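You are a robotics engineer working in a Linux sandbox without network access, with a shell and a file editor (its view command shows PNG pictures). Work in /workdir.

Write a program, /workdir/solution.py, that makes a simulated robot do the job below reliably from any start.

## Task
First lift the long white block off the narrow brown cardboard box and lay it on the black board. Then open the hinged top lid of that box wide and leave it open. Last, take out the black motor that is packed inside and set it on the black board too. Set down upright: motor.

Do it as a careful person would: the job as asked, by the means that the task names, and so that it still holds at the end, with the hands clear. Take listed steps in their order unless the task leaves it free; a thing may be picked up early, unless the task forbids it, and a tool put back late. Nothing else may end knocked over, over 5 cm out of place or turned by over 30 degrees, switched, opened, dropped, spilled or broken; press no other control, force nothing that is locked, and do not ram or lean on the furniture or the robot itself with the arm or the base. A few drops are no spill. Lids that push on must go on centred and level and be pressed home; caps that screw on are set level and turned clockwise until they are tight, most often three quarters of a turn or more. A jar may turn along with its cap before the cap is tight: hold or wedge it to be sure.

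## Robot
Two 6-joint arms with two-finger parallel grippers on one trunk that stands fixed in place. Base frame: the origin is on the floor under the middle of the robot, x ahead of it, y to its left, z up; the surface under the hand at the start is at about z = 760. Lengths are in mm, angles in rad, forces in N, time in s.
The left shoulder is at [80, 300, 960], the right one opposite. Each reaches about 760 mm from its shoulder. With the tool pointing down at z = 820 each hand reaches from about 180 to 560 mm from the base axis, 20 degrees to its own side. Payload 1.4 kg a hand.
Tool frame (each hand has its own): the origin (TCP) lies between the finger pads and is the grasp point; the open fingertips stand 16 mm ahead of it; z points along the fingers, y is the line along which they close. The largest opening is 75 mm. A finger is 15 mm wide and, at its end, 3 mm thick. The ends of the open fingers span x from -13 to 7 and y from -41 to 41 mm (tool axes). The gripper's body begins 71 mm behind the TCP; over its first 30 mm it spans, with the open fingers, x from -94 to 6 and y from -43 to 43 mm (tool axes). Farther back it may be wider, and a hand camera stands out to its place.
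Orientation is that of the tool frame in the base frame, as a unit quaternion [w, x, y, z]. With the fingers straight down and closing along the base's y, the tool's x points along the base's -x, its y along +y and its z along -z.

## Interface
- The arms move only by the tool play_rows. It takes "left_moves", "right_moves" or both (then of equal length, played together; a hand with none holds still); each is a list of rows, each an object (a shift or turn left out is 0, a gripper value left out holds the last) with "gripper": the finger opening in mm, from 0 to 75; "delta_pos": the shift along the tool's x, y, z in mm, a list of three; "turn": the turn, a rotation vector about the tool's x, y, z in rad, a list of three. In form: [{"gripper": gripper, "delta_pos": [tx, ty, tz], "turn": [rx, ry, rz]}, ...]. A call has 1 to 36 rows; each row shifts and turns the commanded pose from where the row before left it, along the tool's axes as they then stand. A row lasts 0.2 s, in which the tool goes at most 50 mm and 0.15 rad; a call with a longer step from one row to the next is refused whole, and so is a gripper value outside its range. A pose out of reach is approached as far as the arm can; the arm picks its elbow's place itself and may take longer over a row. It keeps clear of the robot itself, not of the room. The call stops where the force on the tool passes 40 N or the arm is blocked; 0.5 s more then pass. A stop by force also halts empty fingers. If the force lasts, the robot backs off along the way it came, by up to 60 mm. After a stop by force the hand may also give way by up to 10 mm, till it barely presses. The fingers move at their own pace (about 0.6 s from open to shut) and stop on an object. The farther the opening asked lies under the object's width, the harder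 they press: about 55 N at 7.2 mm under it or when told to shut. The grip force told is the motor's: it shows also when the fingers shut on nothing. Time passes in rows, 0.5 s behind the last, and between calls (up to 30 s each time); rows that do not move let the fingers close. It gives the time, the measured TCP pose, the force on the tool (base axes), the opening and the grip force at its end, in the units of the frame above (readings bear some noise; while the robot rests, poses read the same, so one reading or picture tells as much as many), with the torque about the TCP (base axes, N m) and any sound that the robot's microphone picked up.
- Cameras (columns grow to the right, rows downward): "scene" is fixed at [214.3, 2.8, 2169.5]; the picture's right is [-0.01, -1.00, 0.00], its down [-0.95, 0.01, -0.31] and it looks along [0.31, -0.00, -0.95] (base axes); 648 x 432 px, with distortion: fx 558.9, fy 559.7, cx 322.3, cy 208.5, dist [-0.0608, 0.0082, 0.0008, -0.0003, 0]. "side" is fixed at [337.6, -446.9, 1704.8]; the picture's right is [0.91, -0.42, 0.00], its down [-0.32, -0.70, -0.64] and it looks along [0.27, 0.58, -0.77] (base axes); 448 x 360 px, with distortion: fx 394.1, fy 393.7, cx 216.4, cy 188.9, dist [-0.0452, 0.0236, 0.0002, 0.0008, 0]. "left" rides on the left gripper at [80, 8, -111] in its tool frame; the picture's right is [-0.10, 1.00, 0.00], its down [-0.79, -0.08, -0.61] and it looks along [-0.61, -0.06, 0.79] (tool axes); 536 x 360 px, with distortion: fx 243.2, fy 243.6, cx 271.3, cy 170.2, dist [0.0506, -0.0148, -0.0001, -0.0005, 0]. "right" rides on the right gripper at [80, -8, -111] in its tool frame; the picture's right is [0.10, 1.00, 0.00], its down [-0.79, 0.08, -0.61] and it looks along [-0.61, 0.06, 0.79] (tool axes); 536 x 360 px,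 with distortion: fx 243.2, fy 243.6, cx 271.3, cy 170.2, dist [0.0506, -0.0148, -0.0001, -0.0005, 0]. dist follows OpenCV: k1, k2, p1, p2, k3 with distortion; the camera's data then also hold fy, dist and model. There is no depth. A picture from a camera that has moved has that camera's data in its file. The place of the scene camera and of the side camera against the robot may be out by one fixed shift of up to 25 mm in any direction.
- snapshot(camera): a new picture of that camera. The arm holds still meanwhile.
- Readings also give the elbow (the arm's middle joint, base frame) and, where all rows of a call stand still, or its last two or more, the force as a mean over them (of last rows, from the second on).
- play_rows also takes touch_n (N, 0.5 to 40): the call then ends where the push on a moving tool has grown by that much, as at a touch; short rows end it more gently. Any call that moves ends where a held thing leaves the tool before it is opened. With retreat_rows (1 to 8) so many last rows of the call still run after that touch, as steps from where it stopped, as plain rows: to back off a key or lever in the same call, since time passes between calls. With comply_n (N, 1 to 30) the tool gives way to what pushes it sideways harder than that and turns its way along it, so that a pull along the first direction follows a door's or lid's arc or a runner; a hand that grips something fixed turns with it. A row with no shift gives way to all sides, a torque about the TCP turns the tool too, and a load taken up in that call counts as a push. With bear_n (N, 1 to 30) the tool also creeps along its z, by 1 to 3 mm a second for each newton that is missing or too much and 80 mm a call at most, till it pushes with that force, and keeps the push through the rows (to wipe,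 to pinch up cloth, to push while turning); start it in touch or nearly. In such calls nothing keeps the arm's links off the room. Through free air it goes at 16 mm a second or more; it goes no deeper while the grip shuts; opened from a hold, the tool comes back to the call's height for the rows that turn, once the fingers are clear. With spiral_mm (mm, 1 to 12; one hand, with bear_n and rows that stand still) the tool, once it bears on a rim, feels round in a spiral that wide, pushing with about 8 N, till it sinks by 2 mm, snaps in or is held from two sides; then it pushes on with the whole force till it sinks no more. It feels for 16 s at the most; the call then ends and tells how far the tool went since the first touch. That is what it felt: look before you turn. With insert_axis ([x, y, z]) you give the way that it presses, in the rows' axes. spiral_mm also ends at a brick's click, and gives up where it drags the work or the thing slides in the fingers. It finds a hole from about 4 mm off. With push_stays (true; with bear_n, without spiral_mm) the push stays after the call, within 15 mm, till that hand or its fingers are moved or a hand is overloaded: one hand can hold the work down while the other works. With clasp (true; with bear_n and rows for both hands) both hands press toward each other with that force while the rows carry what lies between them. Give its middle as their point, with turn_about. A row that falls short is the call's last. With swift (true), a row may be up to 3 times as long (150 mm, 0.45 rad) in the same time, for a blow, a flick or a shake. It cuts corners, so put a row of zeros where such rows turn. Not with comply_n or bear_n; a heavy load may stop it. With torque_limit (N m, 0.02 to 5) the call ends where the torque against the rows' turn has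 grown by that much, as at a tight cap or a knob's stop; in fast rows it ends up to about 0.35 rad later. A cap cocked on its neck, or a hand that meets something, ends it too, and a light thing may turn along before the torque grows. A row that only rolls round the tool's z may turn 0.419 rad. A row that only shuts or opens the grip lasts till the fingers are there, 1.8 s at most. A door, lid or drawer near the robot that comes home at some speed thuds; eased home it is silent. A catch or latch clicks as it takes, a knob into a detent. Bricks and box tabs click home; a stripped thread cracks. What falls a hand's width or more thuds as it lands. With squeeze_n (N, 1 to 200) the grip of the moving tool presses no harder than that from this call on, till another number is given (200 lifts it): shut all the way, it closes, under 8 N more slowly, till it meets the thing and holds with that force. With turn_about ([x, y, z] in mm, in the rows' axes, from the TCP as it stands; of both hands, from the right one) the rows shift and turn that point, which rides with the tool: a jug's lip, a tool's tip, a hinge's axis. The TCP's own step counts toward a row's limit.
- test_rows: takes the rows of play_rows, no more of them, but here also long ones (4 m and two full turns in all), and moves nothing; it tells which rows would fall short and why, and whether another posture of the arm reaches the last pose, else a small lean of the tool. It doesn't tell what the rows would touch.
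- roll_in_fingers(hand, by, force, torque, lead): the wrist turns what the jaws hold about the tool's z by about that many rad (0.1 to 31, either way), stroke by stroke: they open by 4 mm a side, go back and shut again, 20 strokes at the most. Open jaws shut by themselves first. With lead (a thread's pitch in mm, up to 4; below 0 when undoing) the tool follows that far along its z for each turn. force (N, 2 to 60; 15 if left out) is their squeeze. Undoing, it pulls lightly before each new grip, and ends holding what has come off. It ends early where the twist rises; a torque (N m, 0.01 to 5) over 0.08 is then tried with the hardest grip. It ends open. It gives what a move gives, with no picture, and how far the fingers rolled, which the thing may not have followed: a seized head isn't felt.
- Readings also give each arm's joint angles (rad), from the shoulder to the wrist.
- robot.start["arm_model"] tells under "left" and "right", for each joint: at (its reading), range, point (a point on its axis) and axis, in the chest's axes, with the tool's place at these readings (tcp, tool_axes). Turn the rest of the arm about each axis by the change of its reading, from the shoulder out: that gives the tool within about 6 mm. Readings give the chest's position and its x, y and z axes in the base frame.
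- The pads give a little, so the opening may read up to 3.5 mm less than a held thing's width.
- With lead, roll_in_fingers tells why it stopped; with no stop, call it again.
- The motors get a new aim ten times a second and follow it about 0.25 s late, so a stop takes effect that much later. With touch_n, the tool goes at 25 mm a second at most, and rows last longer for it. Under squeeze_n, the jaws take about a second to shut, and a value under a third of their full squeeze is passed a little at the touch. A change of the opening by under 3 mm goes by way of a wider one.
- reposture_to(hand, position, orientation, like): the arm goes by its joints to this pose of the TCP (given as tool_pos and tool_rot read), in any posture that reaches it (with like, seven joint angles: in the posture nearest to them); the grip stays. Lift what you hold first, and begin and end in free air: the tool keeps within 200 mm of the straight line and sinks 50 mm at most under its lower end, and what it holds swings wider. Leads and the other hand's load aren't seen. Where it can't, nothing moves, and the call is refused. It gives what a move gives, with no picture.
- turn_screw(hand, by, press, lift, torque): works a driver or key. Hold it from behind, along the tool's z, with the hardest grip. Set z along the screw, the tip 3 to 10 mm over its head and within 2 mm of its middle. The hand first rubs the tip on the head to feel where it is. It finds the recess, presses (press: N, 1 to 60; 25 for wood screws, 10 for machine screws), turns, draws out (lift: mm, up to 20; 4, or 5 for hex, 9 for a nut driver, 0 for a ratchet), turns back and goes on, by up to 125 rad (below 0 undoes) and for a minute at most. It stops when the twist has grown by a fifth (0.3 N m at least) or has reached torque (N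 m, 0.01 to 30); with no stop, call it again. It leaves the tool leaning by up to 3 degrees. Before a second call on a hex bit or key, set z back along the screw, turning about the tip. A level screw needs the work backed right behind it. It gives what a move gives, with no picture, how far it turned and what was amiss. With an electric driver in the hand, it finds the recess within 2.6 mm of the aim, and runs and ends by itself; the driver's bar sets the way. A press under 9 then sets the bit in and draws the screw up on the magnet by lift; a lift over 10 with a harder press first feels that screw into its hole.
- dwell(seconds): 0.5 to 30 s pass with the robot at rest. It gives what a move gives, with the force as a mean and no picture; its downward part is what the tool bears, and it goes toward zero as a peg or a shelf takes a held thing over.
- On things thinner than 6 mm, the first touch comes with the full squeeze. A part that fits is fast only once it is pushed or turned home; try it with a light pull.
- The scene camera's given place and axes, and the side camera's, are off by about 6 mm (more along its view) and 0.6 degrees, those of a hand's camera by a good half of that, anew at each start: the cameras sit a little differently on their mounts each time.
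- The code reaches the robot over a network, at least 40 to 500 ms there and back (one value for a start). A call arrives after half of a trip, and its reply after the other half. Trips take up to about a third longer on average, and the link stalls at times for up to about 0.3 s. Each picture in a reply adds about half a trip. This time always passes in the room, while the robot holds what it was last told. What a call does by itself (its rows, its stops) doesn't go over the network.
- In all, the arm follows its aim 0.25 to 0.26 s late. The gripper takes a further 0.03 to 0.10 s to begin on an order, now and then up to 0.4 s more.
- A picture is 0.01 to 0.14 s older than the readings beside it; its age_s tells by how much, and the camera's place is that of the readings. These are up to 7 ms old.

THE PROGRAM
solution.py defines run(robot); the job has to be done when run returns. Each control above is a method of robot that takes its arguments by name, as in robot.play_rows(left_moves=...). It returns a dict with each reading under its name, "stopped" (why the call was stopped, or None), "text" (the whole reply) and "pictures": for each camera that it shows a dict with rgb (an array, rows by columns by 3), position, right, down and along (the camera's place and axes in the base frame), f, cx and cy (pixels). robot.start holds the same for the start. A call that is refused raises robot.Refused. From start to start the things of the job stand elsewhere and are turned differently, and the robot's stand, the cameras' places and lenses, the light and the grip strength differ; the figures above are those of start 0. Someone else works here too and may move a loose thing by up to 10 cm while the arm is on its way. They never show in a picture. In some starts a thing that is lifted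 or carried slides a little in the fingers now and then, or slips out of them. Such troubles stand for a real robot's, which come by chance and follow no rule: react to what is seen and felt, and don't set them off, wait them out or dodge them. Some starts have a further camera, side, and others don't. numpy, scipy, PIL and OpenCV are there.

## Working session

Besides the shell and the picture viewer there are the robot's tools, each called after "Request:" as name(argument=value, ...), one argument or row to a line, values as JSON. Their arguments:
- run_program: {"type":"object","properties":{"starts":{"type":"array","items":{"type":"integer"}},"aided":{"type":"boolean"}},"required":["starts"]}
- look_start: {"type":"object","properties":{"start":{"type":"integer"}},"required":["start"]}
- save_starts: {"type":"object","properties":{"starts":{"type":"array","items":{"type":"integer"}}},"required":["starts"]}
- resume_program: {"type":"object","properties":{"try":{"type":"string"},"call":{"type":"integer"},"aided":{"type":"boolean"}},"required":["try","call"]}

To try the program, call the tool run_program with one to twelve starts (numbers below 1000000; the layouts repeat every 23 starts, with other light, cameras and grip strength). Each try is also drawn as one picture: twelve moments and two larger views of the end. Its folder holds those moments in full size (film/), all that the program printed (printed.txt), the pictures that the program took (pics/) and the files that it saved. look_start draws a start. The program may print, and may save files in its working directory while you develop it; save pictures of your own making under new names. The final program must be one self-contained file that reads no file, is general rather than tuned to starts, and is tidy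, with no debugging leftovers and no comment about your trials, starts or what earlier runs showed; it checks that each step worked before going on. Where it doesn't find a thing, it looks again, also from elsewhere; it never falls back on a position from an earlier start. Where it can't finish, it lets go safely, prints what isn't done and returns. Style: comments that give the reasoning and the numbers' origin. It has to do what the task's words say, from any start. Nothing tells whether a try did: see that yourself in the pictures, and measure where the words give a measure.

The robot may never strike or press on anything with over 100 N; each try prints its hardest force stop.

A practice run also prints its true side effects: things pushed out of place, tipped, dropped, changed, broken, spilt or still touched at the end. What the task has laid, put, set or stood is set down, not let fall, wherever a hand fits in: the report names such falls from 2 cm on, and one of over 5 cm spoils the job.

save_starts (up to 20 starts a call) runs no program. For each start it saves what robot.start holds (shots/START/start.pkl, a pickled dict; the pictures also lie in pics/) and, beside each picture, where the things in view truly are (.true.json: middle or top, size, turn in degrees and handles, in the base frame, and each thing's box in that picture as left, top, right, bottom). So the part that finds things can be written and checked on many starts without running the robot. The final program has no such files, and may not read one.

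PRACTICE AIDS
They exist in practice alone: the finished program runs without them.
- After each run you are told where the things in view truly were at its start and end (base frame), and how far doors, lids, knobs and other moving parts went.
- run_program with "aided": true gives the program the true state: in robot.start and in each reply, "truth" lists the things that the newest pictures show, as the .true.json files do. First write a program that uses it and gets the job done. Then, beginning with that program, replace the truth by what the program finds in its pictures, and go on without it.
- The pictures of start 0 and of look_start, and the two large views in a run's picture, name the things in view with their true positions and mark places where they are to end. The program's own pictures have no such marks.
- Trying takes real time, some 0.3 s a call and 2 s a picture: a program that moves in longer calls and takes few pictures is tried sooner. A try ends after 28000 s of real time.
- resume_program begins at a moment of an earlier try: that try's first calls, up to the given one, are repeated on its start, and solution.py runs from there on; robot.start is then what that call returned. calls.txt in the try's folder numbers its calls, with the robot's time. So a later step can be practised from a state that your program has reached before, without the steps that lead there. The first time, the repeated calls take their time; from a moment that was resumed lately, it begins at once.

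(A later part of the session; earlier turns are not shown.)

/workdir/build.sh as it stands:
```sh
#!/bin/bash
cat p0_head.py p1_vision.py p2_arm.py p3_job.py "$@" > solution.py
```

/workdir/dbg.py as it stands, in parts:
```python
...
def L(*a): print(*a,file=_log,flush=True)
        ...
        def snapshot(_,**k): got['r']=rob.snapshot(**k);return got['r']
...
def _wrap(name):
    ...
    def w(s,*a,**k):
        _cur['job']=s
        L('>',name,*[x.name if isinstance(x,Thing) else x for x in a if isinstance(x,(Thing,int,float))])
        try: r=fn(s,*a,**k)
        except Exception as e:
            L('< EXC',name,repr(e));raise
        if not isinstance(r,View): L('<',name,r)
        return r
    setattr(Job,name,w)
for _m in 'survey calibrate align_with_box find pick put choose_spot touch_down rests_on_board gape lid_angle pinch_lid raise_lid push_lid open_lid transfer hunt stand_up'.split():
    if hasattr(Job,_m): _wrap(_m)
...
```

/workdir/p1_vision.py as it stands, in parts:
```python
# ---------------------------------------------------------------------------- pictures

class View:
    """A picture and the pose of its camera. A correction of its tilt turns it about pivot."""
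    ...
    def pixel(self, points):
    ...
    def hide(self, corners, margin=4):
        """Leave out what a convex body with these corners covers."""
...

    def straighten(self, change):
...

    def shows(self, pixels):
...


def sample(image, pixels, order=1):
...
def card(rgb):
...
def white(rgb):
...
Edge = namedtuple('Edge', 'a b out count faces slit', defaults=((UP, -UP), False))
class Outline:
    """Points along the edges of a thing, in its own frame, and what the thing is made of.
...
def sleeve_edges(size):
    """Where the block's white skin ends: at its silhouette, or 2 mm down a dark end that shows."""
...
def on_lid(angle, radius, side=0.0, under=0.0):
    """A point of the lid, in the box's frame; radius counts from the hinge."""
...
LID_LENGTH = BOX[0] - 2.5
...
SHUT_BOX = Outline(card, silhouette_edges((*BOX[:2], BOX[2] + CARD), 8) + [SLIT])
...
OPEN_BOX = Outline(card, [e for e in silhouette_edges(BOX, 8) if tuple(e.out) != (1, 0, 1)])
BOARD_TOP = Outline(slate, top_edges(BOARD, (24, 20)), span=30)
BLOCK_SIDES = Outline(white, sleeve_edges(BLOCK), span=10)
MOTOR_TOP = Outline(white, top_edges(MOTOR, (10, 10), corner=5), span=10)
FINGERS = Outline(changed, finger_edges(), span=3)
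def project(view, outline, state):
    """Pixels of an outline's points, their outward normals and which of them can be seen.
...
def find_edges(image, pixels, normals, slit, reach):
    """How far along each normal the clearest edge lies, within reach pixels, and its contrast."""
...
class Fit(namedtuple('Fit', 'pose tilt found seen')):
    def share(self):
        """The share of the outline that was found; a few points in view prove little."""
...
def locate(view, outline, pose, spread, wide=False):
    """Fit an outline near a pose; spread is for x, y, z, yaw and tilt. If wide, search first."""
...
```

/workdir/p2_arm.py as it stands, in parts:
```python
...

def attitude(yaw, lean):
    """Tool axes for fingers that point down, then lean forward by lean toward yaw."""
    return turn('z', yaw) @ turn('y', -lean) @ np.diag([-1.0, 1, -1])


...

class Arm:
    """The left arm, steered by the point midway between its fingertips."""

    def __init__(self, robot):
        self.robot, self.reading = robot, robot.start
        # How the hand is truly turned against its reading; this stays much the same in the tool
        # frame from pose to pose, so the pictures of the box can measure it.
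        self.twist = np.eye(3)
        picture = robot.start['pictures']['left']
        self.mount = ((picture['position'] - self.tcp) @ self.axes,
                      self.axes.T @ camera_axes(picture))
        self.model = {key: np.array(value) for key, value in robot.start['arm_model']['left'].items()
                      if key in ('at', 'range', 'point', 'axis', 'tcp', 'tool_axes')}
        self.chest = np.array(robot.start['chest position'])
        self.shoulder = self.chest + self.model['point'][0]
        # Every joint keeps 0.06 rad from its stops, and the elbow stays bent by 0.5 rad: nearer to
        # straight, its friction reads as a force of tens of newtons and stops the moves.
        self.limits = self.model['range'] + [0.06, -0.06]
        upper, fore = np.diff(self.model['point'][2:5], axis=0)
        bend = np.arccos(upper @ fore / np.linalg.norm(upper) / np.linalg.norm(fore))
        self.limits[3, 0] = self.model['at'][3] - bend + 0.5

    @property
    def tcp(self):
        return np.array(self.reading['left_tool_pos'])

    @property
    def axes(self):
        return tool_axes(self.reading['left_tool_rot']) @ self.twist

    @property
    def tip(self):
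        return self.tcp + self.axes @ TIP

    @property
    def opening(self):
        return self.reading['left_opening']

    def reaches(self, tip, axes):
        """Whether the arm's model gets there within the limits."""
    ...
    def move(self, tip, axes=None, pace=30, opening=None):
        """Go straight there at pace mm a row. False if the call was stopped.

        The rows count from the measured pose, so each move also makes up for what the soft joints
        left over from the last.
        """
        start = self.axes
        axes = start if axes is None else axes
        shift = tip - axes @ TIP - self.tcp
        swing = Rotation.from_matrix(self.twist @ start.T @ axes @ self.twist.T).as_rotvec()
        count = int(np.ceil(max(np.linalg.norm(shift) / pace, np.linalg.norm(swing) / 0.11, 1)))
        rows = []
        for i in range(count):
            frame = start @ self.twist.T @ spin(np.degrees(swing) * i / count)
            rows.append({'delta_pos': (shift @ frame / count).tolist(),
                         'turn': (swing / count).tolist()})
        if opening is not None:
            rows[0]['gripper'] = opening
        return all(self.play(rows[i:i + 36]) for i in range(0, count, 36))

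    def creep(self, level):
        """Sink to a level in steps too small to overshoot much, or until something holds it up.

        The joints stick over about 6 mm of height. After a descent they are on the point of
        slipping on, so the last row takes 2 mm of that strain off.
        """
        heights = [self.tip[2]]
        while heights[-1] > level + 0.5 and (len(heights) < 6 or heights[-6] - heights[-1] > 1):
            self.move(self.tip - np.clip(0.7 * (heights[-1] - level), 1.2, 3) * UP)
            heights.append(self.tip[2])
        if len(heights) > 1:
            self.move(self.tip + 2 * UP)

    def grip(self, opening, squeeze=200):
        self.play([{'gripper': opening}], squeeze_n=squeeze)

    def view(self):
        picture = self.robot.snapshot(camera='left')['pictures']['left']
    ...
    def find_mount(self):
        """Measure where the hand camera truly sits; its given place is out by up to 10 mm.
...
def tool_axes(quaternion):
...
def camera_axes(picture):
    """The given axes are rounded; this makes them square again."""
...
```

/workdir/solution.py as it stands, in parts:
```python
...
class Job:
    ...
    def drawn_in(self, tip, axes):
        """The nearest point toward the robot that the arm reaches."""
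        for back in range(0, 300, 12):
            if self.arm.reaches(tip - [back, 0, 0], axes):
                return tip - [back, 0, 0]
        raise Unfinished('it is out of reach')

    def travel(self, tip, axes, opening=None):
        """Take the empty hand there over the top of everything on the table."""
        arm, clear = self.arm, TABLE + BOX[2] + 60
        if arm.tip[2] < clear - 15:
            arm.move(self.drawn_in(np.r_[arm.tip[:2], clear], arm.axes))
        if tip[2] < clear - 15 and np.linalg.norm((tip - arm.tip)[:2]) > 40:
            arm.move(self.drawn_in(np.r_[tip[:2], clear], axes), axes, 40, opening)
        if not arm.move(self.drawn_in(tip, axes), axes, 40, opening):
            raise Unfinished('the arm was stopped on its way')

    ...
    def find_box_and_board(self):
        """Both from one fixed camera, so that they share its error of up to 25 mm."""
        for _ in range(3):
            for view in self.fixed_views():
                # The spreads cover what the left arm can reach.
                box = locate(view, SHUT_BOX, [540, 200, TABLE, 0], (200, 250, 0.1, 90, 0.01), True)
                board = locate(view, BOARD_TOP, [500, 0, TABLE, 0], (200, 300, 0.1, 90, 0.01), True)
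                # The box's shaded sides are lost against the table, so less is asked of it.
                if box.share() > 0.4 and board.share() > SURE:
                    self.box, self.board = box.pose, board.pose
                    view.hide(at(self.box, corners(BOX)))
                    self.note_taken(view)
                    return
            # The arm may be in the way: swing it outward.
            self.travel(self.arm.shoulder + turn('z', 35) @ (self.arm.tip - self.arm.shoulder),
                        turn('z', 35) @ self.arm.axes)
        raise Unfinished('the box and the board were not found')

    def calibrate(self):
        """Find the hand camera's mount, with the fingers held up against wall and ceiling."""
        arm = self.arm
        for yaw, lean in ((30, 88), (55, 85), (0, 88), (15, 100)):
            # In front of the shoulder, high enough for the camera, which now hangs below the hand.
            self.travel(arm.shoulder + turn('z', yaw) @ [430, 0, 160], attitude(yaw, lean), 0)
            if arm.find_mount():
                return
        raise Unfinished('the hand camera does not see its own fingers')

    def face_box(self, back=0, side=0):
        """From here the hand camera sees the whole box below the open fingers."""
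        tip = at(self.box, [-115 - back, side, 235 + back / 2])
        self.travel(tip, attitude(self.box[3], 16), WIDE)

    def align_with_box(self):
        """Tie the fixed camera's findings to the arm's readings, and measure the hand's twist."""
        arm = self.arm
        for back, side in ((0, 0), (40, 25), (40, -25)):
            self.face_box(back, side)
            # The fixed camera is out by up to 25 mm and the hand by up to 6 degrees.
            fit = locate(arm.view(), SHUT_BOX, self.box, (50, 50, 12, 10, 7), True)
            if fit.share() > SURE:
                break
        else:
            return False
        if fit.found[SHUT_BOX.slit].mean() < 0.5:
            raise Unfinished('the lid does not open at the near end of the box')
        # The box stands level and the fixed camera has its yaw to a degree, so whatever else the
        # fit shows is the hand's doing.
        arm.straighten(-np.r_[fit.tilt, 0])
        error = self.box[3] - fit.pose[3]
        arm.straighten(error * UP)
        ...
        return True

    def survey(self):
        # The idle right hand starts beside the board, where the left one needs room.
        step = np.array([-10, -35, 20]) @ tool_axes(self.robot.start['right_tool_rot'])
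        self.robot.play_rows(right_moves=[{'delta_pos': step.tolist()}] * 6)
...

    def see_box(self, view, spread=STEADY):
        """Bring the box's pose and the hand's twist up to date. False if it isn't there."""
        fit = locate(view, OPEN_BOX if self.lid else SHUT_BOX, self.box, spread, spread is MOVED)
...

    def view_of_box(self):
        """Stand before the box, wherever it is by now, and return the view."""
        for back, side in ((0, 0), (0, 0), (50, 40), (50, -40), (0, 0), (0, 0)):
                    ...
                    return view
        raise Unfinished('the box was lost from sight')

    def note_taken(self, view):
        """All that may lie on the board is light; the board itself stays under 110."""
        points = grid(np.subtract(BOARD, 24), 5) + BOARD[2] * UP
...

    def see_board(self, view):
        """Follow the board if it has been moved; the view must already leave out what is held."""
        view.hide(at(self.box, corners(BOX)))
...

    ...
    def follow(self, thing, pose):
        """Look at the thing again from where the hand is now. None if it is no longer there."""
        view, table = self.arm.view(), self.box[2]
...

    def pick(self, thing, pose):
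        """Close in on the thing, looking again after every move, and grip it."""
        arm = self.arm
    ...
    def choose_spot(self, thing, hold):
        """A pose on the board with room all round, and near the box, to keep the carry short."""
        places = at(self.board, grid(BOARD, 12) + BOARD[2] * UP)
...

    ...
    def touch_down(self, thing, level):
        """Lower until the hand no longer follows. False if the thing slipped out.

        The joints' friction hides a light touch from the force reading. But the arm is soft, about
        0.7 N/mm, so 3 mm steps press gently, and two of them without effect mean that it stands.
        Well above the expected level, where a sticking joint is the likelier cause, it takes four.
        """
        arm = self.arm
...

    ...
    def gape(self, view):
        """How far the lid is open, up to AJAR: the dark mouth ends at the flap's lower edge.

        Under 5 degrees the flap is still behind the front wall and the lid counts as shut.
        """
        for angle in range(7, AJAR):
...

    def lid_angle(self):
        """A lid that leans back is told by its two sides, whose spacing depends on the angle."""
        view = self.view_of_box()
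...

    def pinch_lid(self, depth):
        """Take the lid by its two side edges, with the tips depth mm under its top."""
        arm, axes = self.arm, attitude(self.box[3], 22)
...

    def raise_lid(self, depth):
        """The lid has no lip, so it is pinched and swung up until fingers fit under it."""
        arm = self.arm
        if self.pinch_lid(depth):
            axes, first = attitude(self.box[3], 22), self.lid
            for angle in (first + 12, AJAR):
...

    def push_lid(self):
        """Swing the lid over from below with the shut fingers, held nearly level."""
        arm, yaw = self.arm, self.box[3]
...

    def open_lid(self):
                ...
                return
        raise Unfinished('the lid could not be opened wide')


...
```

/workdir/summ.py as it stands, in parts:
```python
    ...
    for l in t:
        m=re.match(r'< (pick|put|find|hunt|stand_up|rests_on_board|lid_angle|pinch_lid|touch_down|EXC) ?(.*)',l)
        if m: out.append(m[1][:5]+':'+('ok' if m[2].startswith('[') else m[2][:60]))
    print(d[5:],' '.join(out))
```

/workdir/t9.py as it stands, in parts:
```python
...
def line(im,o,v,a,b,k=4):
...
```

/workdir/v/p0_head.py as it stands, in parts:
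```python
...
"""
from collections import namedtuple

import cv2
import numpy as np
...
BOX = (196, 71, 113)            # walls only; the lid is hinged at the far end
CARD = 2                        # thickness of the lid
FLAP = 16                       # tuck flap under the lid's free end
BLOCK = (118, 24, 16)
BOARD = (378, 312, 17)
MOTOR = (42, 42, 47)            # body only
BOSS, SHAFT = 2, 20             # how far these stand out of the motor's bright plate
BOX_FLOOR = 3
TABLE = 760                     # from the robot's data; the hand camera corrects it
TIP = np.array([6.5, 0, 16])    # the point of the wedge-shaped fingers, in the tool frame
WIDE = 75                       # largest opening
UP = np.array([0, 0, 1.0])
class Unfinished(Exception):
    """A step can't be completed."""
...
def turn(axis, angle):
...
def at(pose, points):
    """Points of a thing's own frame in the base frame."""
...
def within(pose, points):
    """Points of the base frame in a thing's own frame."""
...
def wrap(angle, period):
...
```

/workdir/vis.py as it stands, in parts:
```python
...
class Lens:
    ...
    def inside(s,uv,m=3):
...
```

View /workdir/v/a.png

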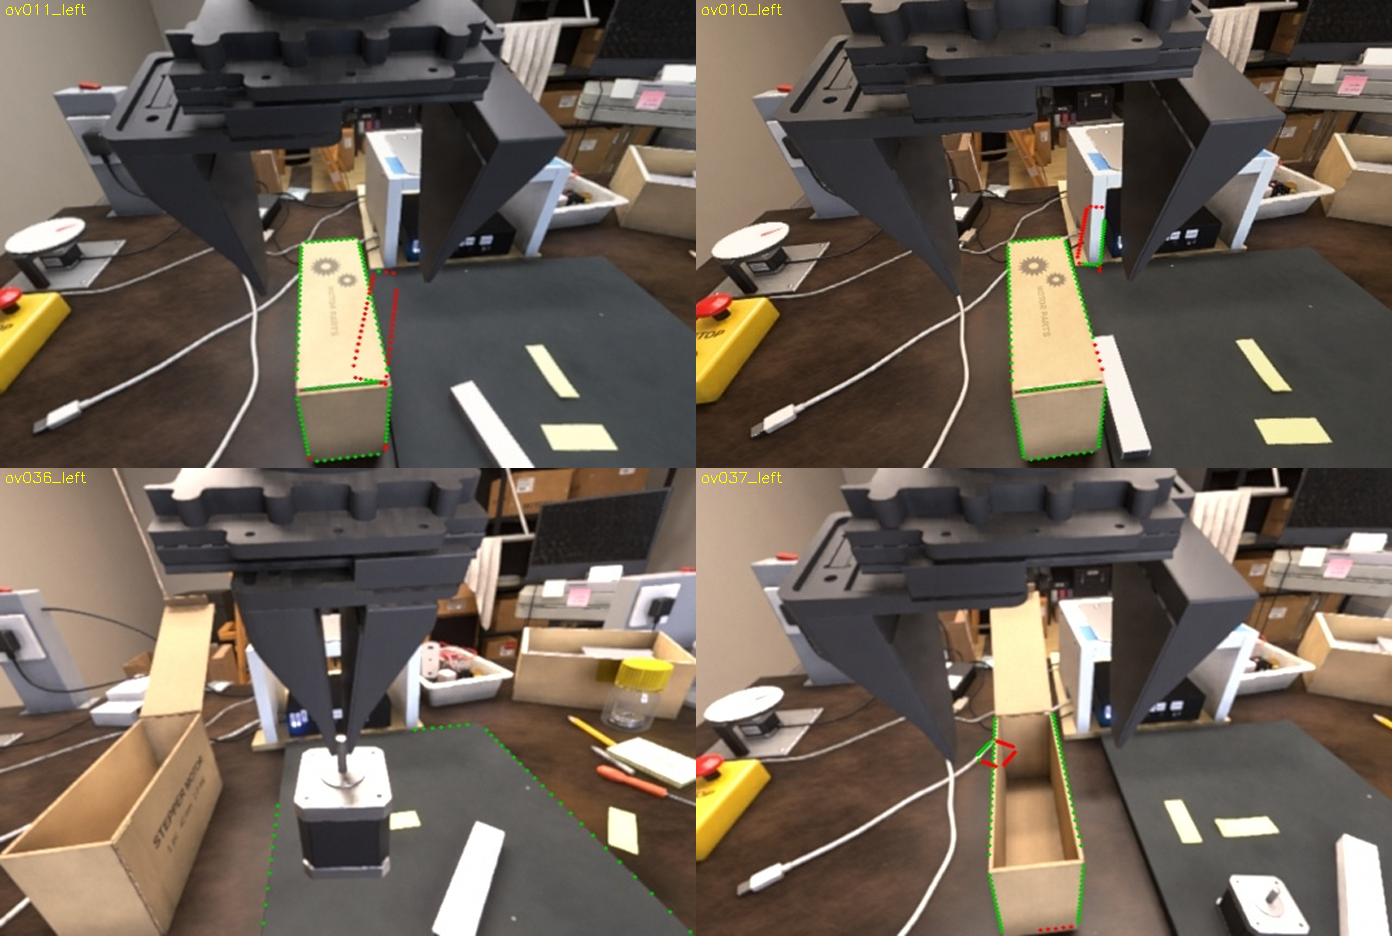

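```bash
cd /workdir && mkdir -p old && cp p0_head.py p1_vision.py p2_arm.py p3_job.py old/ && python3 - <<'E'
import re
p=open('p1_vision.py').read()
p=p.replace("""BLOCK_SIDES = Outline(white, sleeve_edges(BLOCK), span=10)
""","""BLOCK_FLAT = Outline(white, sleeve_edges(BLOCK), span=10)
BLOCK_ON_EDGE = Outline(white, sleeve_edges(BLOCK_TIPPED), span=8)
""")
p+='''

def track(view, outline, pose, near, far):
    """Fit an outline close by; unless nearly all of it is there, see if it is better farther off."""
    fit = locate(view, outline, pose, near)
    if fit.share() < 0.85:
        other = locate(view, outline, pose, far, True)
        if other.found.sum() * other.share() > 1.1 * fit.found.sum() * fit.share():
            return other
    return fit


def white_patches(view, level, area):
    """Middles of the white patches of about this area, taken to lie at this level."""
    step = 3
    points = np.dstack(np.broadcast_arrays(*np.ogrid[250:750:step, -330:480:step], level))
    pixels = view.pixel(points)
    mask = np.uint8(view.shows(pixels) & (sample(white(view.rgb)[0], pixels) > 0.5))
    # This takes away the white leads on the table, which are 5 mm thick.
    mask = cv2.morphologyEx(mask, cv2.MORPH_OPEN, np.ones((3, 3)))
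    count, labels = cv2.connectedComponents(mask)
    patches = (points[labels == label] for label in range(1, count))
    return [patch.mean(0) for patch in patches if 0.2 < len(patch) * step ** 2 / area < 3.5]
'''
open('p1_vision.py','w').write(p)

p=open('p0_head.py').read()
p=p.replace("BLOCK = (118, 24, 16)\n","BLOCK = (118, 24, 16)\nBLOCK_TIPPED = (118, 16, 24)    # after a fall it may rest on a narrow side\n")
p=p.replace("from collections import namedtuple\n","from collections import namedtuple\nfrom itertools import combinations, product\n")
p+='''def cuboid(xs, ys, zs):
    return np.array(list(product(xs, ys, zs)), float)


def corners(size):
    return cuboid((-0.5, 0.5), (-0.5, 0.5), (0, 1)) * size


def grid(size, step):
    """Points all over a rectangle, its edges included."""
    xs, ys = (np.linspace(-side / 2, side / 2, int(side / step) + 1) for side in size[:2])
    return cuboid(xs, ys, [0])


'''
open('p0_head.py','w').write(p)

p=open('p2_arm.py').read()
a=p.index('def attitude');b=p.index('class Arm')
p=p[:a]+'''def attitude(heading, lean, roll=0):
    """Tool axes for fingers that point down, then lean forward by lean and to the left by roll."""
    return turn('z', heading) @ turn('x', roll) @ turn('y', -lean) @ np.diag([-1.0, 1, -1])


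def gripper_parts(opening):
    """Corners of the two fingers and the body, in the tool frame, from their outline on camera."""
    finger = np.array([(7, 0, 16), (7, 4, 16), (0, 0, 16), (-13, 0, -2), (-62, 0, -62),
                       (7, 8, -11), (7, 26, -52), (7, 26, -70), (7, 0, -70), (-40, 26, -70)], float)
    finger[:, 1] += opening / 2
    return finger, finger * [1, -1, 1], cuboid((7, -60), (-46, 46), (-62, -110))


def hand_points(opening):
    """Points all over the hand, from its tip and in the tool's axes; wrist and camera included."""
    wrist, camera = cuboid((7, -94), (-46, 46), (-71, -170)), cuboid((7, 105), (-20, 35), (-95, -150))
    return np.vstack([np.linspace(a, b, 12) for part in (*gripper_parts(opening), wrist, camera)
                      for a, b in combinations(part, 2)]) - TIP


'''+p[b:]
a=p.index('    def creep');b=p.index('    def grip(')
p=p[:a]+'''    def creep(self, level):
        """Sink to a level in steps too small to overshoot much, or until something holds it up.

        The joints stick over about 6 mm of height, so 10 mm without effect mean a touch; at about
        0.7 N/mm that is a gentle one. The last row takes the strain off again. After a free
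        descent 2 mm of it must go, or the hand slips on when the fingers move.
        """
        start, strain = self.tip[2], 0
        while self.tip[2] > level + 0.5 and strain < 10:
            before = self.tip[2]
            step = np.clip(0.7 * (before - level), 1.2, 3)
            self.move(self.tip - step * UP)
            strain = max(strain + step - (before - self.tip[2]), 0)
        if start > level + 0.5:
            self.move(self.tip + (2 if strain < 10 else strain) * UP)

'''+p[b:]
p=p.replace('''    @property
    def opening(self):''','''    @property
    def heading(self):
        return np.degrees(np.arctan2(-self.axes[0, 1], self.axes[1, 1]))

    @property
    def lean(self):
        return np.degrees(np.arctan2(-self.axes[2, 0], -self.axes[2, 2]))

    @property
    def opening(self):''')
open('p2_arm.py','w').write(p)
E
cat > p3_job.py <<'E'
# ---------------------------------------------------------------------------- the job

# A thing in one of the ways it can rest. holds: where the fingertips may go, in its own frame, the
# best first. ready: the opening on the way there. widths: what the opening may read when it is
# held (the pads give by up to 3.5 mm).
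Thing = namedtuple('Thing', 'name outline size holds ready widths squeeze')
# The block is soft foam: 12 N dent it by about 3 mm, 30 N would halve its width. Held in the
# middle it hangs level; the other holds serve where that is out of reach or too near the box.
# They lie below its foot, so that the fingers sink until they touch what it lies on.
FLAT_BLOCK = Thing('block', BLOCK_FLAT, BLOCK, [(x, 0, -3) for x in (0, -15, -30, -45)],
                   44, (5, 28), 12)
TIPPED_BLOCK = FLAT_BLOCK._replace(outline=BLOCK_ON_EDGE, size=BLOCK_TIPPED)
# The fingers are too thick to pass between the motor's body and the walls, so they take its 5 mm
# shaft, as low as the boss allows.
STANDING_MOTOR = Thing('motor', MOTOR_TOP, (*MOTOR[:2], MOTOR[2] + SHAFT),
                       [(0, 0, MOTOR[2] + BOSS + 1.5)], 14, (2, 7), 200)
WAYS = {'block': (FLAT_BLOCK, TIPPED_BLOCK), 'motor': (STANDING_MOTOR,)}

# Spreads of a fit (x, y, z, yaw, tilt). From pose to pose the readings' error changes by about
# STEADY; somebody may also have moved the thing by 100 mm.
STEADY = (5, 5, 4, 1.5, 1.2)
MOVED = (115, 115, 4, 40, 1.2)
SURE = 0.6                      # share of an outline that must be found where it is expected
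CERTAIN = 0.72                  # and in a wide search, which may come upon look-alikes

PINCH = 177                     # radius from the hinge at which the lid is pinched
AJAR = 28                       # the pinch holds to about 40 degrees
LID_WIDE = 125                  # its stop is at 150


class Job:
    def __init__(self, robot):
        self.robot, self.arm = robot, Arm(robot)
        self.box = self.board = None
        self.shut, self.lid = True, 0   # whether the lid is untouched, and its angle
        self.taken = np.zeros((0, 3))   # what lies on the board, in the board's frame
        self.held = None                # the thing in the fingers,
        self.hold = self.lean = None    # the tip's place in its frame and the hand's lean
        self.placed = {}                # thing and pose, by name, of what has been set down

    # ------------------------------------------------------------------------ getting about

    def bearing(self, point):
        x, y, _ = point - self.arm.shoulder
        return np.degrees(np.arctan2(y, x))

    def drawn_in(self, tip, axes):
        """The nearest point toward the robot that the arm reaches."""
        for back in range(0, 360, 12):
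            if self.arm.reaches(tip - [back, 0, 0], axes):
                return tip - [back, 0, 0]
        raise Unfinished('a place is out of reach')

    def travel(self, tip, axes, opening=None):
        """Take the empty hand there over the top of everything on the table."""
        arm, clear = self.arm, TABLE + BOX[2] + 60
        far = np.linalg.norm((tip - arm.tip)[:2]) > 40
        stops = []
        if arm.tip[2] < clear - 15:
            stops.append((np.r_[arm.tip[:2], clear], arm.axes, 30, None))
        if tip[2] < clear - 15 and far:
            stops.append((np.r_[tip[:2], clear], axes, 40, opening))
        for place, frame, *rest in stops + [(tip, axes, 40, opening)]:
            if not arm.move(self.drawn_in(place, frame), frame, *rest):
                raise Unfinished('the arm was stopped on its way')

    def withdraw(self):
        """Set down whatever is still held, right where it is, and take the hand away."""
        if self.held and self.holds():
            self.arm.creep(self.box[2])
        self.let_go(max(self.arm.opening + 10, 14))
        self.travel(self.arm.shoulder + [300, 0, 30], attitude(0, 10), WIDE)

    # ------------------------------------------------------------------------ box and board

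    def fixed_views(self):
        for camera in ('scene', 'side'):
            if camera in self.robot.start['pictures']:
                picture = self.robot.snapshot(camera=camera)['pictures'][camera]
                yield View(picture, np.array(picture['position']), camera_axes(picture))

    def find_box_and_board(self):
        """Both from one fixed camera, so that they share its error of up to 25 mm."""
        for _ in range(3):
            for view in self.fixed_views():
                # The spreads cover what the left arm can reach.
                box = locate(view, SHUT_BOX, [540, 200, TABLE, 0], (200, 250, 0.1, 90, 0.01), True)
                board = locate(view, BOARD_TOP, [500, 0, TABLE, 0], (200, 300, 0.1, 90, 0.01), True)
                # The box's shaded sides are lost against the table, so less is asked of it.
                if box.share() > 0.4 and board.share() > SURE:
                    self.box, self.board, self.taken = box.pose, board.pose, self.taken[:0]
                    view.hide(at(self.box, corners(BOX)))
                    self.note_taken(view)
                    return
            # The arm may be in the way: swing it outward.
            self.travel(self.arm.shoulder + turn('z', 35) @ (self.arm.tip - self.arm.shoulder),
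                        turn('z', 35) @ self.arm.axes)
        raise Unfinished('the box and the board were not found')

    def calibrate(self):
        """Find the hand camera's mount, with the fingers held up against wall and ceiling."""
        arm = self.arm
        for heading, lean in ((30, 88), (55, 85), (0, 88), (15, 100)):
            # In front of the shoulder, high enough for the camera, which now hangs below the hand.
            tip = arm.shoulder + turn('z', heading) @ [430, 0, 160]
            self.travel(tip, attitude(heading, lean), 0)
            if arm.find_mount():
                return
        raise Unfinished('the hand camera does not see its own fingers')

    def face_box(self, back=0):
        """From here the hand camera sees the whole box below the open fingers."""
        tip = at(self.box, [-115 - back, 0, 235 + back / 2])
        self.travel(tip, attitude(self.box[3], 16), WIDE)

    def align_with_box(self):
        """Tie the fixed camera's findings to the arm's readings, and measure the hand's twist."""
        arm = self.arm
        for back in (0, 50):
            self.face_box(back)
            # The fixed camera is out by up to 25 mm and the hand by up to 6 degrees.
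            fit = locate(arm.view(), SHUT_BOX, self.box, (50, 50, 12, 10, 7), True)
            if fit.share() > CERTAIN:
                break
        else:
            return False
        if fit.found[SHUT_BOX.slit].mean() < 0.5:
            return False
        # The box stands level and the fixed camera has its yaw to a degree, so whatever else the
        # fit shows is the hand's doing.
        arm.straighten(-np.r_[fit.tilt, 0])
        error = self.box[3] - fit.pose[3]
        arm.straighten(error * UP)
        shift = np.r_[arm.tcp + turn('z', error) @ (fit.pose[:3] - arm.tcp) - self.box[:3], 0]
        self.box, self.board = self.box + shift, self.board + shift
        return True

    def survey(self):
        # The idle right hand starts beside the board, where the left one needs room.
        step = np.array([-10, -35, 20]) @ tool_axes(self.robot.start['right_tool_rot'])
        self.robot.play_rows(right_moves=[{'delta_pos': step.tolist()}] * 6)
        self.find_box_and_board()
        self.calibrate()
        for _ in range(3):
            if self.align_with_box():
                return
            self.travel(self.arm.shoulder + [330, 60, 60], attitude(10, 10))
            self.find_box_and_board()
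        raise Unfinished("the hand camera did not find the box, with the lid's free end near")

    def see_box(self, view, anywhere=False):
        """Bring the box's pose and the hand's twist up to date. False if it isn't there."""
        outline = SHUT_BOX if self.shut else OPEN_BOX
        fit = (track(view, outline, self.box, STEADY, MOVED) if anywhere
               else locate(view, outline, self.box, STEADY))
        # From beside the box a shaded side wall shows, and the fit may take its top for its foot.
        # That gives a rough place but a false tilt.
        ahead = abs(within(fit.pose, view.place)[1]) < BOX[1] / 2
        if fit.share() < SURE or (ahead and np.abs(fit.tilt).max() > 4):
            return False
        self.box = fit.pose
        if ahead:
            view.straighten(-np.r_[fit.tilt, 0])
            self.arm.straighten(-np.r_[fit.tilt, 0])
        if not self.shut:
            view.hide(at(self.box, corners((0, *BOX[1:])) - [BOX[0] / 2 - CARD, 0, 0]))
        return True

    def view_of_box(self):
        """Stand before the box, wherever it is by now, and return the view."""
        for back in (0, 0, 60, 0, 120, 0, 0):
            self.face_box(back)
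            view, before = self.arm.view(), self.box
            if self.see_box(view, True) and not back and np.linalg.norm(self.box - before) < 15:
                return view
        raise Unfinished('the box was lost from sight')

    def note_taken(self, view):
        """All that may lie on the board is light; the board itself stays under 110."""
        points = grid(np.subtract(BOARD, 24), 5) + BOARD[2] * UP
        pixels = view.pixel(at(self.board, points))
        light = view.shows(pixels) & (sample(view.rgb[..., 1], pixels) > 135)
        self.taken = np.vstack([self.taken, points[light]])

    def see_board(self, view):
        """Follow the board if it has been moved; the view must already leave out what is held."""
        view.hide(at(self.box, corners(BOX)))
        pose = np.r_[self.board[:2], self.box[2], self.board[3]]
        fit = track(view, BOARD_TOP, pose, (8, 8, 4, 2, 2), (115, 115, 6, 40, 3))
        if fit.share() < SURE:
            return False
        self.board = fit.pose
        self.note_taken(view)
        return True

    def on_board(self, points):
        return (np.abs(within(self.board, points)[..., :2]) < np.divide(BOARD[:2], 2)).all()

    def in_box(self, point):
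        return (np.abs(within(self.box, point) - BOX[2] / 2 * UP) < np.add(BOX, [0, 0, -10]) / 2).all()

    def board_side(self):
        return np.sign(within(self.box, self.board[:3])[1])

    # ------------------------------------------------------------------------ finding things

    def spot(self, name, view, guesses, reach):
        """The best match within reach (x, y) of the guessed feet, as (thing, pose), or None."""
        best, found = CERTAIN, None
        for guess, thing in product(guesses, WAYS[name]):
            fit = locate(view, thing.outline, np.r_[guess, 0], (*reach, 3, 90, 0.3), True)
            if fit.share() > best:
                # The block's two ends are alike; its x is taken to point away from the robot.
                bearing = self.bearing(fit.pose[:3])
                fit.pose[3] = bearing + wrap(fit.pose[3] - bearing, 180)
                best, found = fit.share(), (thing, fit.pose)
        return found

    def look_at_box(self, name):
        view = self.view_of_box()
        level = BOX[2] + CARD if name == 'block' else BOX_FLOOR
        found = self.spot(name, view, [at(self.box, level * UP)], (110, 60))
        if found is None and name == 'motor':
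            # From farther forward the front wall hides less of the inside.
            self.travel(at(self.box, [-10, 0, 160]), attitude(self.box[3], 16), WIDE)
            view = self.arm.view()
            self.see_box(view)
            found = self.spot(name, view, [at(self.box, [-40, 0, level])], (50, 25))
        return found

    def look_round(self, name, near=()):
        """Look over these places, then over the board and the table all round the box."""
        side = self.board_side()
        tour = at(self.box, [(-40, 130 * side, 0), (-40, 290 * side, 0), (-200, 0, 0),
                             (-40, -130 * side, 0)])
        for back, place in [*product((45, 110), near), *product((45, 110), tour)]:
            heading = self.bearing(place) / 2
            tip = np.r_[place[:2], self.box[2] + 130] + turn('z', heading) @ [-back, 0, back]
            self.travel(tip, attitude(heading, 14), WIDE)
            view = self.arm.view()
            self.see_board(view)
            for other, (thing, pose) in self.placed.items():
                if other != name:
                    view.hide(at(pose, corners(thing.size)))
            length, width, height = WAYS[name][0].size
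            seeds = [*near, *white_patches(view, self.box[2] + BOARD[2] + height, length * width)]
            feet = [np.r_[seed[:2], self.box[2] + BOARD[2] * self.on_board(seed)] for seed in seeds]
            found = self.spot(name, view, feet, (40, 40))
            if found:
                return found
        return None

    def follow(self, thing, pose):
        """Look at the thing again from where the hand is now. None if it is no longer there."""
        view, local = self.arm.view(), within(self.box, pose[:3])
        # In the box the front wall may hide the motor; then it is where the box says.
        boxed = self.in_box(pose[:3] + 10 * UP) and self.see_box(view)
        pose = np.r_[at(self.box, local), pose[3]]
        fit = locate(view, thing.outline, pose, (6, 6, 3, 4, 0.3))
        if fit.share() > SURE and np.linalg.norm((fit.pose - pose)[:3]) < 18:
            return fit.pose
        return pose if boxed else None

    # ------------------------------------------------------------------------ picking up

    def clearance(self, tip, points):
        """How far these points round the tip keep from the walls, on the tip's side of them."""
        local = within(self.box, tip + points)
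        outside = (np.abs(local[:, :2]) - np.divide(BOX[:2], 2)).max(1)
        apart = -outside - CARD if self.in_box(tip) else outside
        return np.maximum(apart, local[:, 2] - BOX[2]).min()

    def plan_grip(self, thing, pose):
        """The least awkward grip in reach and clear of the box: (hold, axes, opening).

        Far places are reached only with the fingers leaning forward; beyond 44 degrees the camera
        would come within 40 mm of the fingertips' level. Fingers that close askew turn the light
        block into line. A roll to the side lets the hand work next to a wall.
        """
        along = pose[3] if thing.name == 'block' else self.box[3]
        on_lid_top = pose[2] > self.box[2] + BOX[2] - 15
        grips = []
        for skew in (0, -15, 15, -30, 30, -45, 45):
            opening = thing.ready + abs(skew) / 2
            points = hand_points(opening)
            # The fingers lean, so the middle of their pads is over a point 4 mm ahead of the tips.
            holds = thing.holds + turn('z', along + skew - pose[3]) @ [-4, 0, 0]
            for lean, roll in product(range(8, 45, 3), (0, -6, 6, -12, 12, -20, 20)):
                axes = attitude(along + skew, lean, roll)
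                for rank, hold in enumerate(holds):
                    gap = 99 if on_lid_top else self.clearance(at(pose, hold), points @ axes.T)
                    cost = 5 * rank + abs(skew) / 2 + abs(lean - 23) / 3 + abs(roll)
                    if gap > -1:
                        grips.append((cost + 3 * max(10 - gap, 0), hold, axes, opening))
        # Out of the box the motor must rise 135 mm, and the arm reaches less far up there. The
        # lift may drift back by 36 mm, but not to within 35 mm of the front wall.
        rise = np.array([0, 0, 30])
        if self.in_box(pose[:3] + 10 * UP):
            rise = [-np.clip(within(self.box, pose[:3])[0] + BOX[0] / 2 - 35, 0, 36), 0, BOX[2] + 22]
        for _, hold, axes, opening in sorted(grips, key=lambda grip: grip[0]):
            if all(self.arm.reaches(at(pose, hold) + shift, axes) for shift in (rise, 0)):
                return hold, axes, opening
        raise Unfinished(f'the {thing.name} lies where the hand cannot take it')

    def pick(self, thing, pose):
        """Close in on the thing, looking again after every move, and grip it."""
        arm = self.arm
        hold, axes, opening = self.plan_grip(thing, pose)
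        over = (thing.size[2] - hold[2] + 8) * UP       # the tips then are 8 mm over its top
        first = at(pose, hold) + over
        first[2] = max(first[2], self.box[2] + BOX[2]) + 35
        self.travel(first, axes, opening)
        pose = self.follow(thing, pose)
        if pose is None:
            return False
        for _ in range(6):
            if not arm.move(at(pose, hold) + over, axes, 12):
                return False
            pose = self.follow(thing, pose)
            if pose is None:
                return False
            miss = arm.tip - over - at(pose, hold)
            if np.hypot(*miss[:2]) < 2.5 and abs(miss[2]) < 6:
                break
        # The last stretch goes straight down.
        if not arm.move(at(pose, hold) + 9 * UP, axes, 8):
            return False
        arm.creep(pose[2] + hold[2])
        arm.grip(0, thing.squeeze)
        # Between flat pads the thing falls into line with them, whatever the skew and the roll.
        self.held, self.lean = thing, arm.lean
        self.hold = np.r_[thing.holds[0][:2] * 0 + hold[:2], max(arm.tip[2] - pose[2], 0)]
        self.hold[:2] = (np.hypot(*hold[:2]) * -1, 0)
        return self.holds()

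    def holds(self):
        return self.held.widths[0] < self.arm.opening < self.held.widths[1]

    # ------------------------------------------------------------------------ setting down

    def held_pose(self):
        return np.r_[self.arm.tip - turn('z', self.arm.heading) @ self.hold, self.arm.heading]

    def hand_at(self, pose):
        """Tip and axes of the hand when what it holds is at this pose."""
        return at(pose, self.hold), attitude(pose[3], self.lean)

    def room(self, places, heading):
        """How much room the held thing and the hand have at these places on the board."""
        # 60 mm take in the fingers, which open beside the block, and the motor's corners.
        size = max(self.held.size[0], 60), 60
        local = within(self.board, places[:, None] + grid(size, 12) @ turn('z', heading).T)
        room = (np.divide(BOARD[:2], 2) - np.abs(local[..., :2])).min((1, 2))
        if len(self.taken):
            apart = cKDTree(self.taken[:, :2]).query(local[..., :2], distance_upper_bound=80)[0]
            room = np.minimum(room, apart.min(1) + 10)
        # Hand and camera keep to the board's side of the box, so they can come straight down.
        tip, axes = self.hand_at(np.r_[0, 0, 0, heading])
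        away = self.board_side() * turn('z', self.box[3])[:, 1]
        nearest = ((tip + hand_points(self.held.ready) @ axes.T) @ away).min()
        return np.minimum(room, (places - self.box[:3]) @ away + nearest - BOX[1] / 2)

    def choose_spot(self):
        """A pose on the board with room all round, and near the box, to keep the carry short."""
        places = at(self.board, grid(BOARD, 12) + BOARD[2] * UP)
        spots = []
        for swing in (-40, -20, 0, 20):
            room = self.room(places, self.box[3] + swing)
            score = np.minimum(room, 40) - 0.05 * np.linalg.norm(places - self.box[:3], axis=1)
            spots += [(s - 0.05 * abs(swing), np.r_[place, self.box[3] + swing])
                      for s, place in zip(score[room > 10], places[room > 10])]
        farthest = np.inf
        for _, spot in sorted(spots, key=lambda entry: -entry[0]):
            tip, axes = self.hand_at(spot)
            distance = np.hypot(*(tip - self.arm.shoulder)[:2])
            if distance < farthest:
                if self.arm.reaches(tip + 45 * UP, axes):
                    return spot
                farthest = distance - 5
        raise Unfinished(f'there is no room for the {self.held.name} on the board')

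    def carry(self, tip, axes, pace=20):
        """Go there with what is held, or as near as the arm reaches. False if it slipped out."""
        if self.arm.move(self.drawn_in(tip, axes), axes, pace):
            return self.holds()
        self.arm.grip(0, self.held.squeeze)
        if self.holds():
            raise Unfinished(f'the arm was stopped while it carried the {self.held.name}')
        return False

    def lift_clear(self, spot):
        """Lift the thing; from anywhere but beside the box, go on over its rim to the board."""
        tip, axes = self.arm.tip, self.arm.axes
        local = within(self.box, tip)
        beside = local[1] * self.board_side() > BOX[1] / 2
        high = self.box[2] + 25 + (BOARD[2] if beside else BOX[2])
        if self.in_box(tip):
            tip = at(self.box, local * [1, 0, 1])
        # The arm sags by some 25 mm under the motor; the next move makes up for that.
        for _ in range(3):
            if self.held_pose()[2] < high - 8:
                if not self.carry(np.r_[tip[:2], high + self.hold[2]], axes, 12):
                    return False
        if beside:
            return True
        across = [within(self.box, self.held_pose()[:3])[0], within(self.box, spot[:3])[1], 0]
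        return self.carry(*self.hand_at(np.r_[at(self.box, across)[:2], high, spot[3]]))

    def put(self):
        """Carry what is held to the board and set it down. False if it slipped out."""
        spot = self.choose_spot()
        if not self.lift_clear(spot):
            return False
        for _ in range(6):
            view = self.arm.view()
            view.hide(at(self.held_pose(), corners(self.held.size)), 14)
            self.see_board(view)
            if self.room(spot[None, :3], spot[3])[0] < 5:
                spot = self.choose_spot()
            miss = self.held_pose()[:3] - spot[:3]
            if np.hypot(*miss[:2]) < 8 and miss[2] < 45:
                break
            if not self.carry(*self.hand_at(spot + [0, 0, 30, 0])):
                return False
        if not (self.carry(*self.hand_at(spot + [0, 0, 12, 0]), 8) and self.touch_down(spot[2])):
            return False
        pose = self.held_pose()
        self.placed[self.held.name] = self.held, np.r_[pose[:2], spot[2], pose[3]]
        self.let_go(max(self.held.ready, 30))
        return True

    def touch_down(self, level):
        """Lower until the hand no longer follows. False if the thing slipped out.

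        The joints' friction hides a light touch from the force reading. But the arm is soft, about
        0.7 N/mm, so 3 mm steps press gently, and two of them without effect mean that it stands.
        Well above the expected level, where a sticking joint is the likelier cause, it takes four.
        """
        arm = self.arm
        heights = [arm.tip[2]]
        while self.holds():
            arm.move(arm.tip - 3 * UP)
            heights.append(arm.tip[2])
            steps = 2 if self.held_pose()[2] < level + 7 else 4
            if len(heights) > steps and heights[-1 - steps] - heights[-1] < 0.7 * steps:
                return self.holds()
        return False

    def let_go(self, opening):
        arm = self.arm
        arm.grip(min(opening, WIDE))
        self.held = None
        arm.move(self.drawn_in(arm.tip + 60 * UP, arm.axes), pace=15)

    def rests_on_board(self, name):
        """Whether a thing that was set down is seen wholly on the board, the motor standing."""
        found = name in self.placed and self.look_round(name, [self.placed.pop(name)[1][:3]])
        if found and self.on_board(at(found[1], corners(found[0].size))):
            self.placed[name] = found
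        return name in self.placed

    def transfer(self, name):
        """Whatever slips out of the fingers is looked for, taken up again and properly set down."""
        for _ in range(7):
            if self.rests_on_board(name):
                return
            found = self.look_at_box(name) or self.look_round(name)
            if not found:
                raise Unfinished(f'the {name} was not found')
            if not (self.pick(*found) and self.put()):
                self.let_go(max(self.arm.opening, found[0].ready))
        raise Unfinished(f'the {name} could not be set on the board')

    # ------------------------------------------------------------------------ the lid

    def gape(self, view):
        """How far the lid is open, up to AJAR: the dark mouth ends at the flap's lower edge.

        Under 5 degrees the flap is still behind the front wall and the lid counts as shut.
        """
        for angle in range(7, AJAR):
            points = [on_lid(angle, LID_LENGTH, side, FLAP) for side in (-24, -12, 0, 12, 24)]
            if sample(view.rgb[..., 1], view.pixel(at(self.box, points))).min() > 115:
                return angle if angle > 7 else 0
        return AJAR

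    def lid_angle(self):
        """A lid that leans back is told by its two sides, whose spacing depends on the angle."""
        view = self.view_of_box()
        image, shares = card(view.rgb)[1], {}
        for angle in range(100, 155, 5):
            sides = Outline(card, [Edge(on_lid(angle, 40, s * BOX[1] / 2),
                                        on_lid(angle, LID_LENGTH, s * BOX[1] / 2), (0, s, 0), 30)
                                   for s in (1, -1)])
            pixels, normals, _ = project(view, sides, np.r_[self.box, 0, 0])
            gaps, contrast = find_edges(image, pixels, normals, sides.slit, 4)
            seen = view.shows(pixels).reshape(2, -1).all(0)
            clear = (contrast > 9).reshape(2, -1).all(0)
            agree = np.exp(-gaps.reshape(2, -1).sum(0) ** 2 / 2) * clear
            shares[angle] = agree[seen].sum() / max(seen.sum(), 8)
        best = max(shares, key=shares.get)
        gape = self.gape(view)
        return best if shares[best] > 0.4 and gape > 12 else gape

    def pinch_lid(self, depth):
        """Take the lid by its two side edges, with the tips depth mm under its top."""
        arm = self.arm
        goal = on_lid(self.lid, PINCH) + (CARD / 2 - depth) * UP
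        arm.move(at(self.box, goal + 28 * UP), attitude(self.box[3], 22))
        self.see_box(arm.view())
        for _ in range(3):
            # The open fingers pass the box by only 2 mm a side, so they are centred above it.
            for _ in range(6):
                arm.move(at(self.box, goal + 8 * UP), attitude(self.box[3], 22), 6)
                if not self.see_box(arm.view()):
                    return False
                miss = within(self.box, arm.tip) - goal
                if abs(miss[0]) < 5 and abs(miss[1]) < 1.2 and miss[2] > depth + 1:
                    break
            arm.creep(self.box[2] + goal[2])
            self.see_box(arm.view())
            if -2 < within(self.box, arm.tip)[2] - goal[2] < 1:
                break
        # So light a grip carries the lid, but slides over the walls rather than lift the box.
        arm.grip(0, 2.5)
        return abs(arm.opening - BOX[1]) < 5

    def raise_lid(self, depth):
        """The lid has no lip, so it is pinched and swung up until fingers fit under it.

        Returns by how much the next pinch should go deeper, should this one have failed.
        """
        arm, deeper = self.arm, 1
        if self.pinch_lid(depth):
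            axes, first = attitude(self.box[3], 22), self.lid
            for angle in (first + 12, AJAR):
                arm.move(at(self.box, on_lid(angle, PINCH)), axes, 8)
                if arm.opening < BOX[1] - 5:
                    break
                if not self.gape(arm.view()):
                    # The fingers have the walls too and are lifting the box: put it back.
                    arm.move(at(self.box, on_lid(first, PINCH)), axes, 5)
                    deeper = -0.7
                    break
        arm.grip(WIDE)
        arm.move(arm.tip + turn('z', self.box[3]) @ [-45, 0, 30], pace=15)
        return deeper

    def push_lid(self):
        """Swing the lid over from below with the shut fingers, held nearly level."""
        arm, yaw = self.arm, self.box[3]
        front = at(self.box, on_lid(17, BOX[0] + 35))
        arm.grip(0)
        arm.move(front + turn('z', yaw) @ [-20, 0, 50], attitude(yaw, 85), 40)
        # The lid rides about 5 degrees ahead of the tips and so ends just short of its stop. The
        # tips slide toward the hinge to stay in reach, and the fingers dip at the end to keep the
        # camera, which hangs below them, 40 mm over the rim.
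        for angle in (17, 19, 30, 45, 60, 75, 90, 105, 120, 130, 140):
            radius = np.interp(angle, (17, 19, 30, 105, 140), (BOX[0] + 35, 165, 165, 142, 112))
            axes = attitude(yaw, np.interp(angle, (90, 140), (85, 72)))
            while radius > 95 and not arm.reaches(at(self.box, on_lid(angle, radius)), axes):
                radius -= 5
            if not arm.move(self.drawn_in(at(self.box, on_lid(angle, radius)), axes), axes, 15):
                break
        arm.move(at(self.box, [20, 0, 240]), attitude(yaw, 60), 30, WIDE)

    def open_lid(self):
        depth = CARD
        for _ in range(8):
            self.lid = self.lid_angle()
            if self.lid >= LID_WIDE:
                return
            if self.lid < AJAR - 5:
                depth = np.clip(depth + self.raise_lid(depth), 1, 4.5)
            else:
                self.push_lid()
            self.shut = False
        raise Unfinished('the lid could not be opened wide')


def run(robot):
    job = Job(robot)
    steps = [('the block on the board', lambda: job.transfer('block')),
             ('the lid wide open', job.open_lid),
             ('the motor upright on the board', lambda: job.transfer('motor'))]
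    done = set()
    try:
        job.survey()
        # Each step first looks whether it is done. Coming round again to the first two shows
        # whether they still hold at the end.
        for name, step in steps + steps[:2]:
            done.discard(name)
            step()
            done.add(name)
    except (Unfinished, robot.Refused) as reason:
        print(f'Not done: {", ".join(name for name, _ in steps if name not in done)} ({reason}).')
    try:
        job.withdraw()
    except (Unfinished, robot.Refused) as reason:
        print(f'The hand could not be taken away ({reason}).')
E
python3 - <<'E'
p=open('/workdir/p3_job.py').read()
old=p[p.index("        self.hold = np.r_[thing.holds[0][:2] * 0"):p.index("        return self.holds()\n\n    def holds")]
p=p.replace(old,"        self.hold = np.array([-np.hypot(*hold[:2]), 0, max(arm.tip[2] - pose[2], 0)])\n")
p=p.replace("            holds = thing.holds + turn(","            holds = np.array(thing.holds) + turn(")
open('/workdir/p3_job.py','w').write(p)
d=open('/workdir/dbg.py').read()
d=d.replace("for _m in 'survey calibrate align_with_box find pick put choose_spot touch_down rests_on_board gape lid_angle pinch_lid raise_lid push_lid open_lid transfer hunt stand_up'.split():","for _m in 'survey calibrate align_with_box look_at_box look_round plan_grip pick put choose_spot touch_down rests_on_board gape lid_angle pinch_lid raise_lid push_lid open_lid transfer withdraw stand_up'.split():")
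d=d.replace("isinstance(x,(Thing,int,float))","isinstance(x,(Thing,int,float,str))")
d=d.replace("        if not isinstance(r,View): L('<',name,r)","""        if name=='plan_grip': ax=r[1];L('< plan_grip',r[0],'head %.0f lean %.0f roll %.0f'%tuple(np.degrees([np.arctan2(-ax[0,1],ax[1,1]),np.arctan2(-ax[2,0],-ax[2,2]),np.arcsin(ax[2,1])])),r[2])
        elif isinstance(r,tuple): L('<',name,r[1],r[0].size)
        elif not isinstance(r,View): L('<',name,r)""")
open('/workdir/dbg.py','w').write(d)
s=open('/workdir/summ.py').read()
s=s.replace("(pick|put|find|hunt|","(pick|put|look_at_box|look_round|").replace("m[1][:5]","m[1].replace('look_','')[:5]").replace("m[2][:60])","m[2][:60].replace('True','T'))")
open('/workdir/summ.py','w').write(s)
E
./build.sh dbg.py; python3 -c "import ast;ast.parse(open('/workdir/solution.py').read())"
```

```text
(no output)
```

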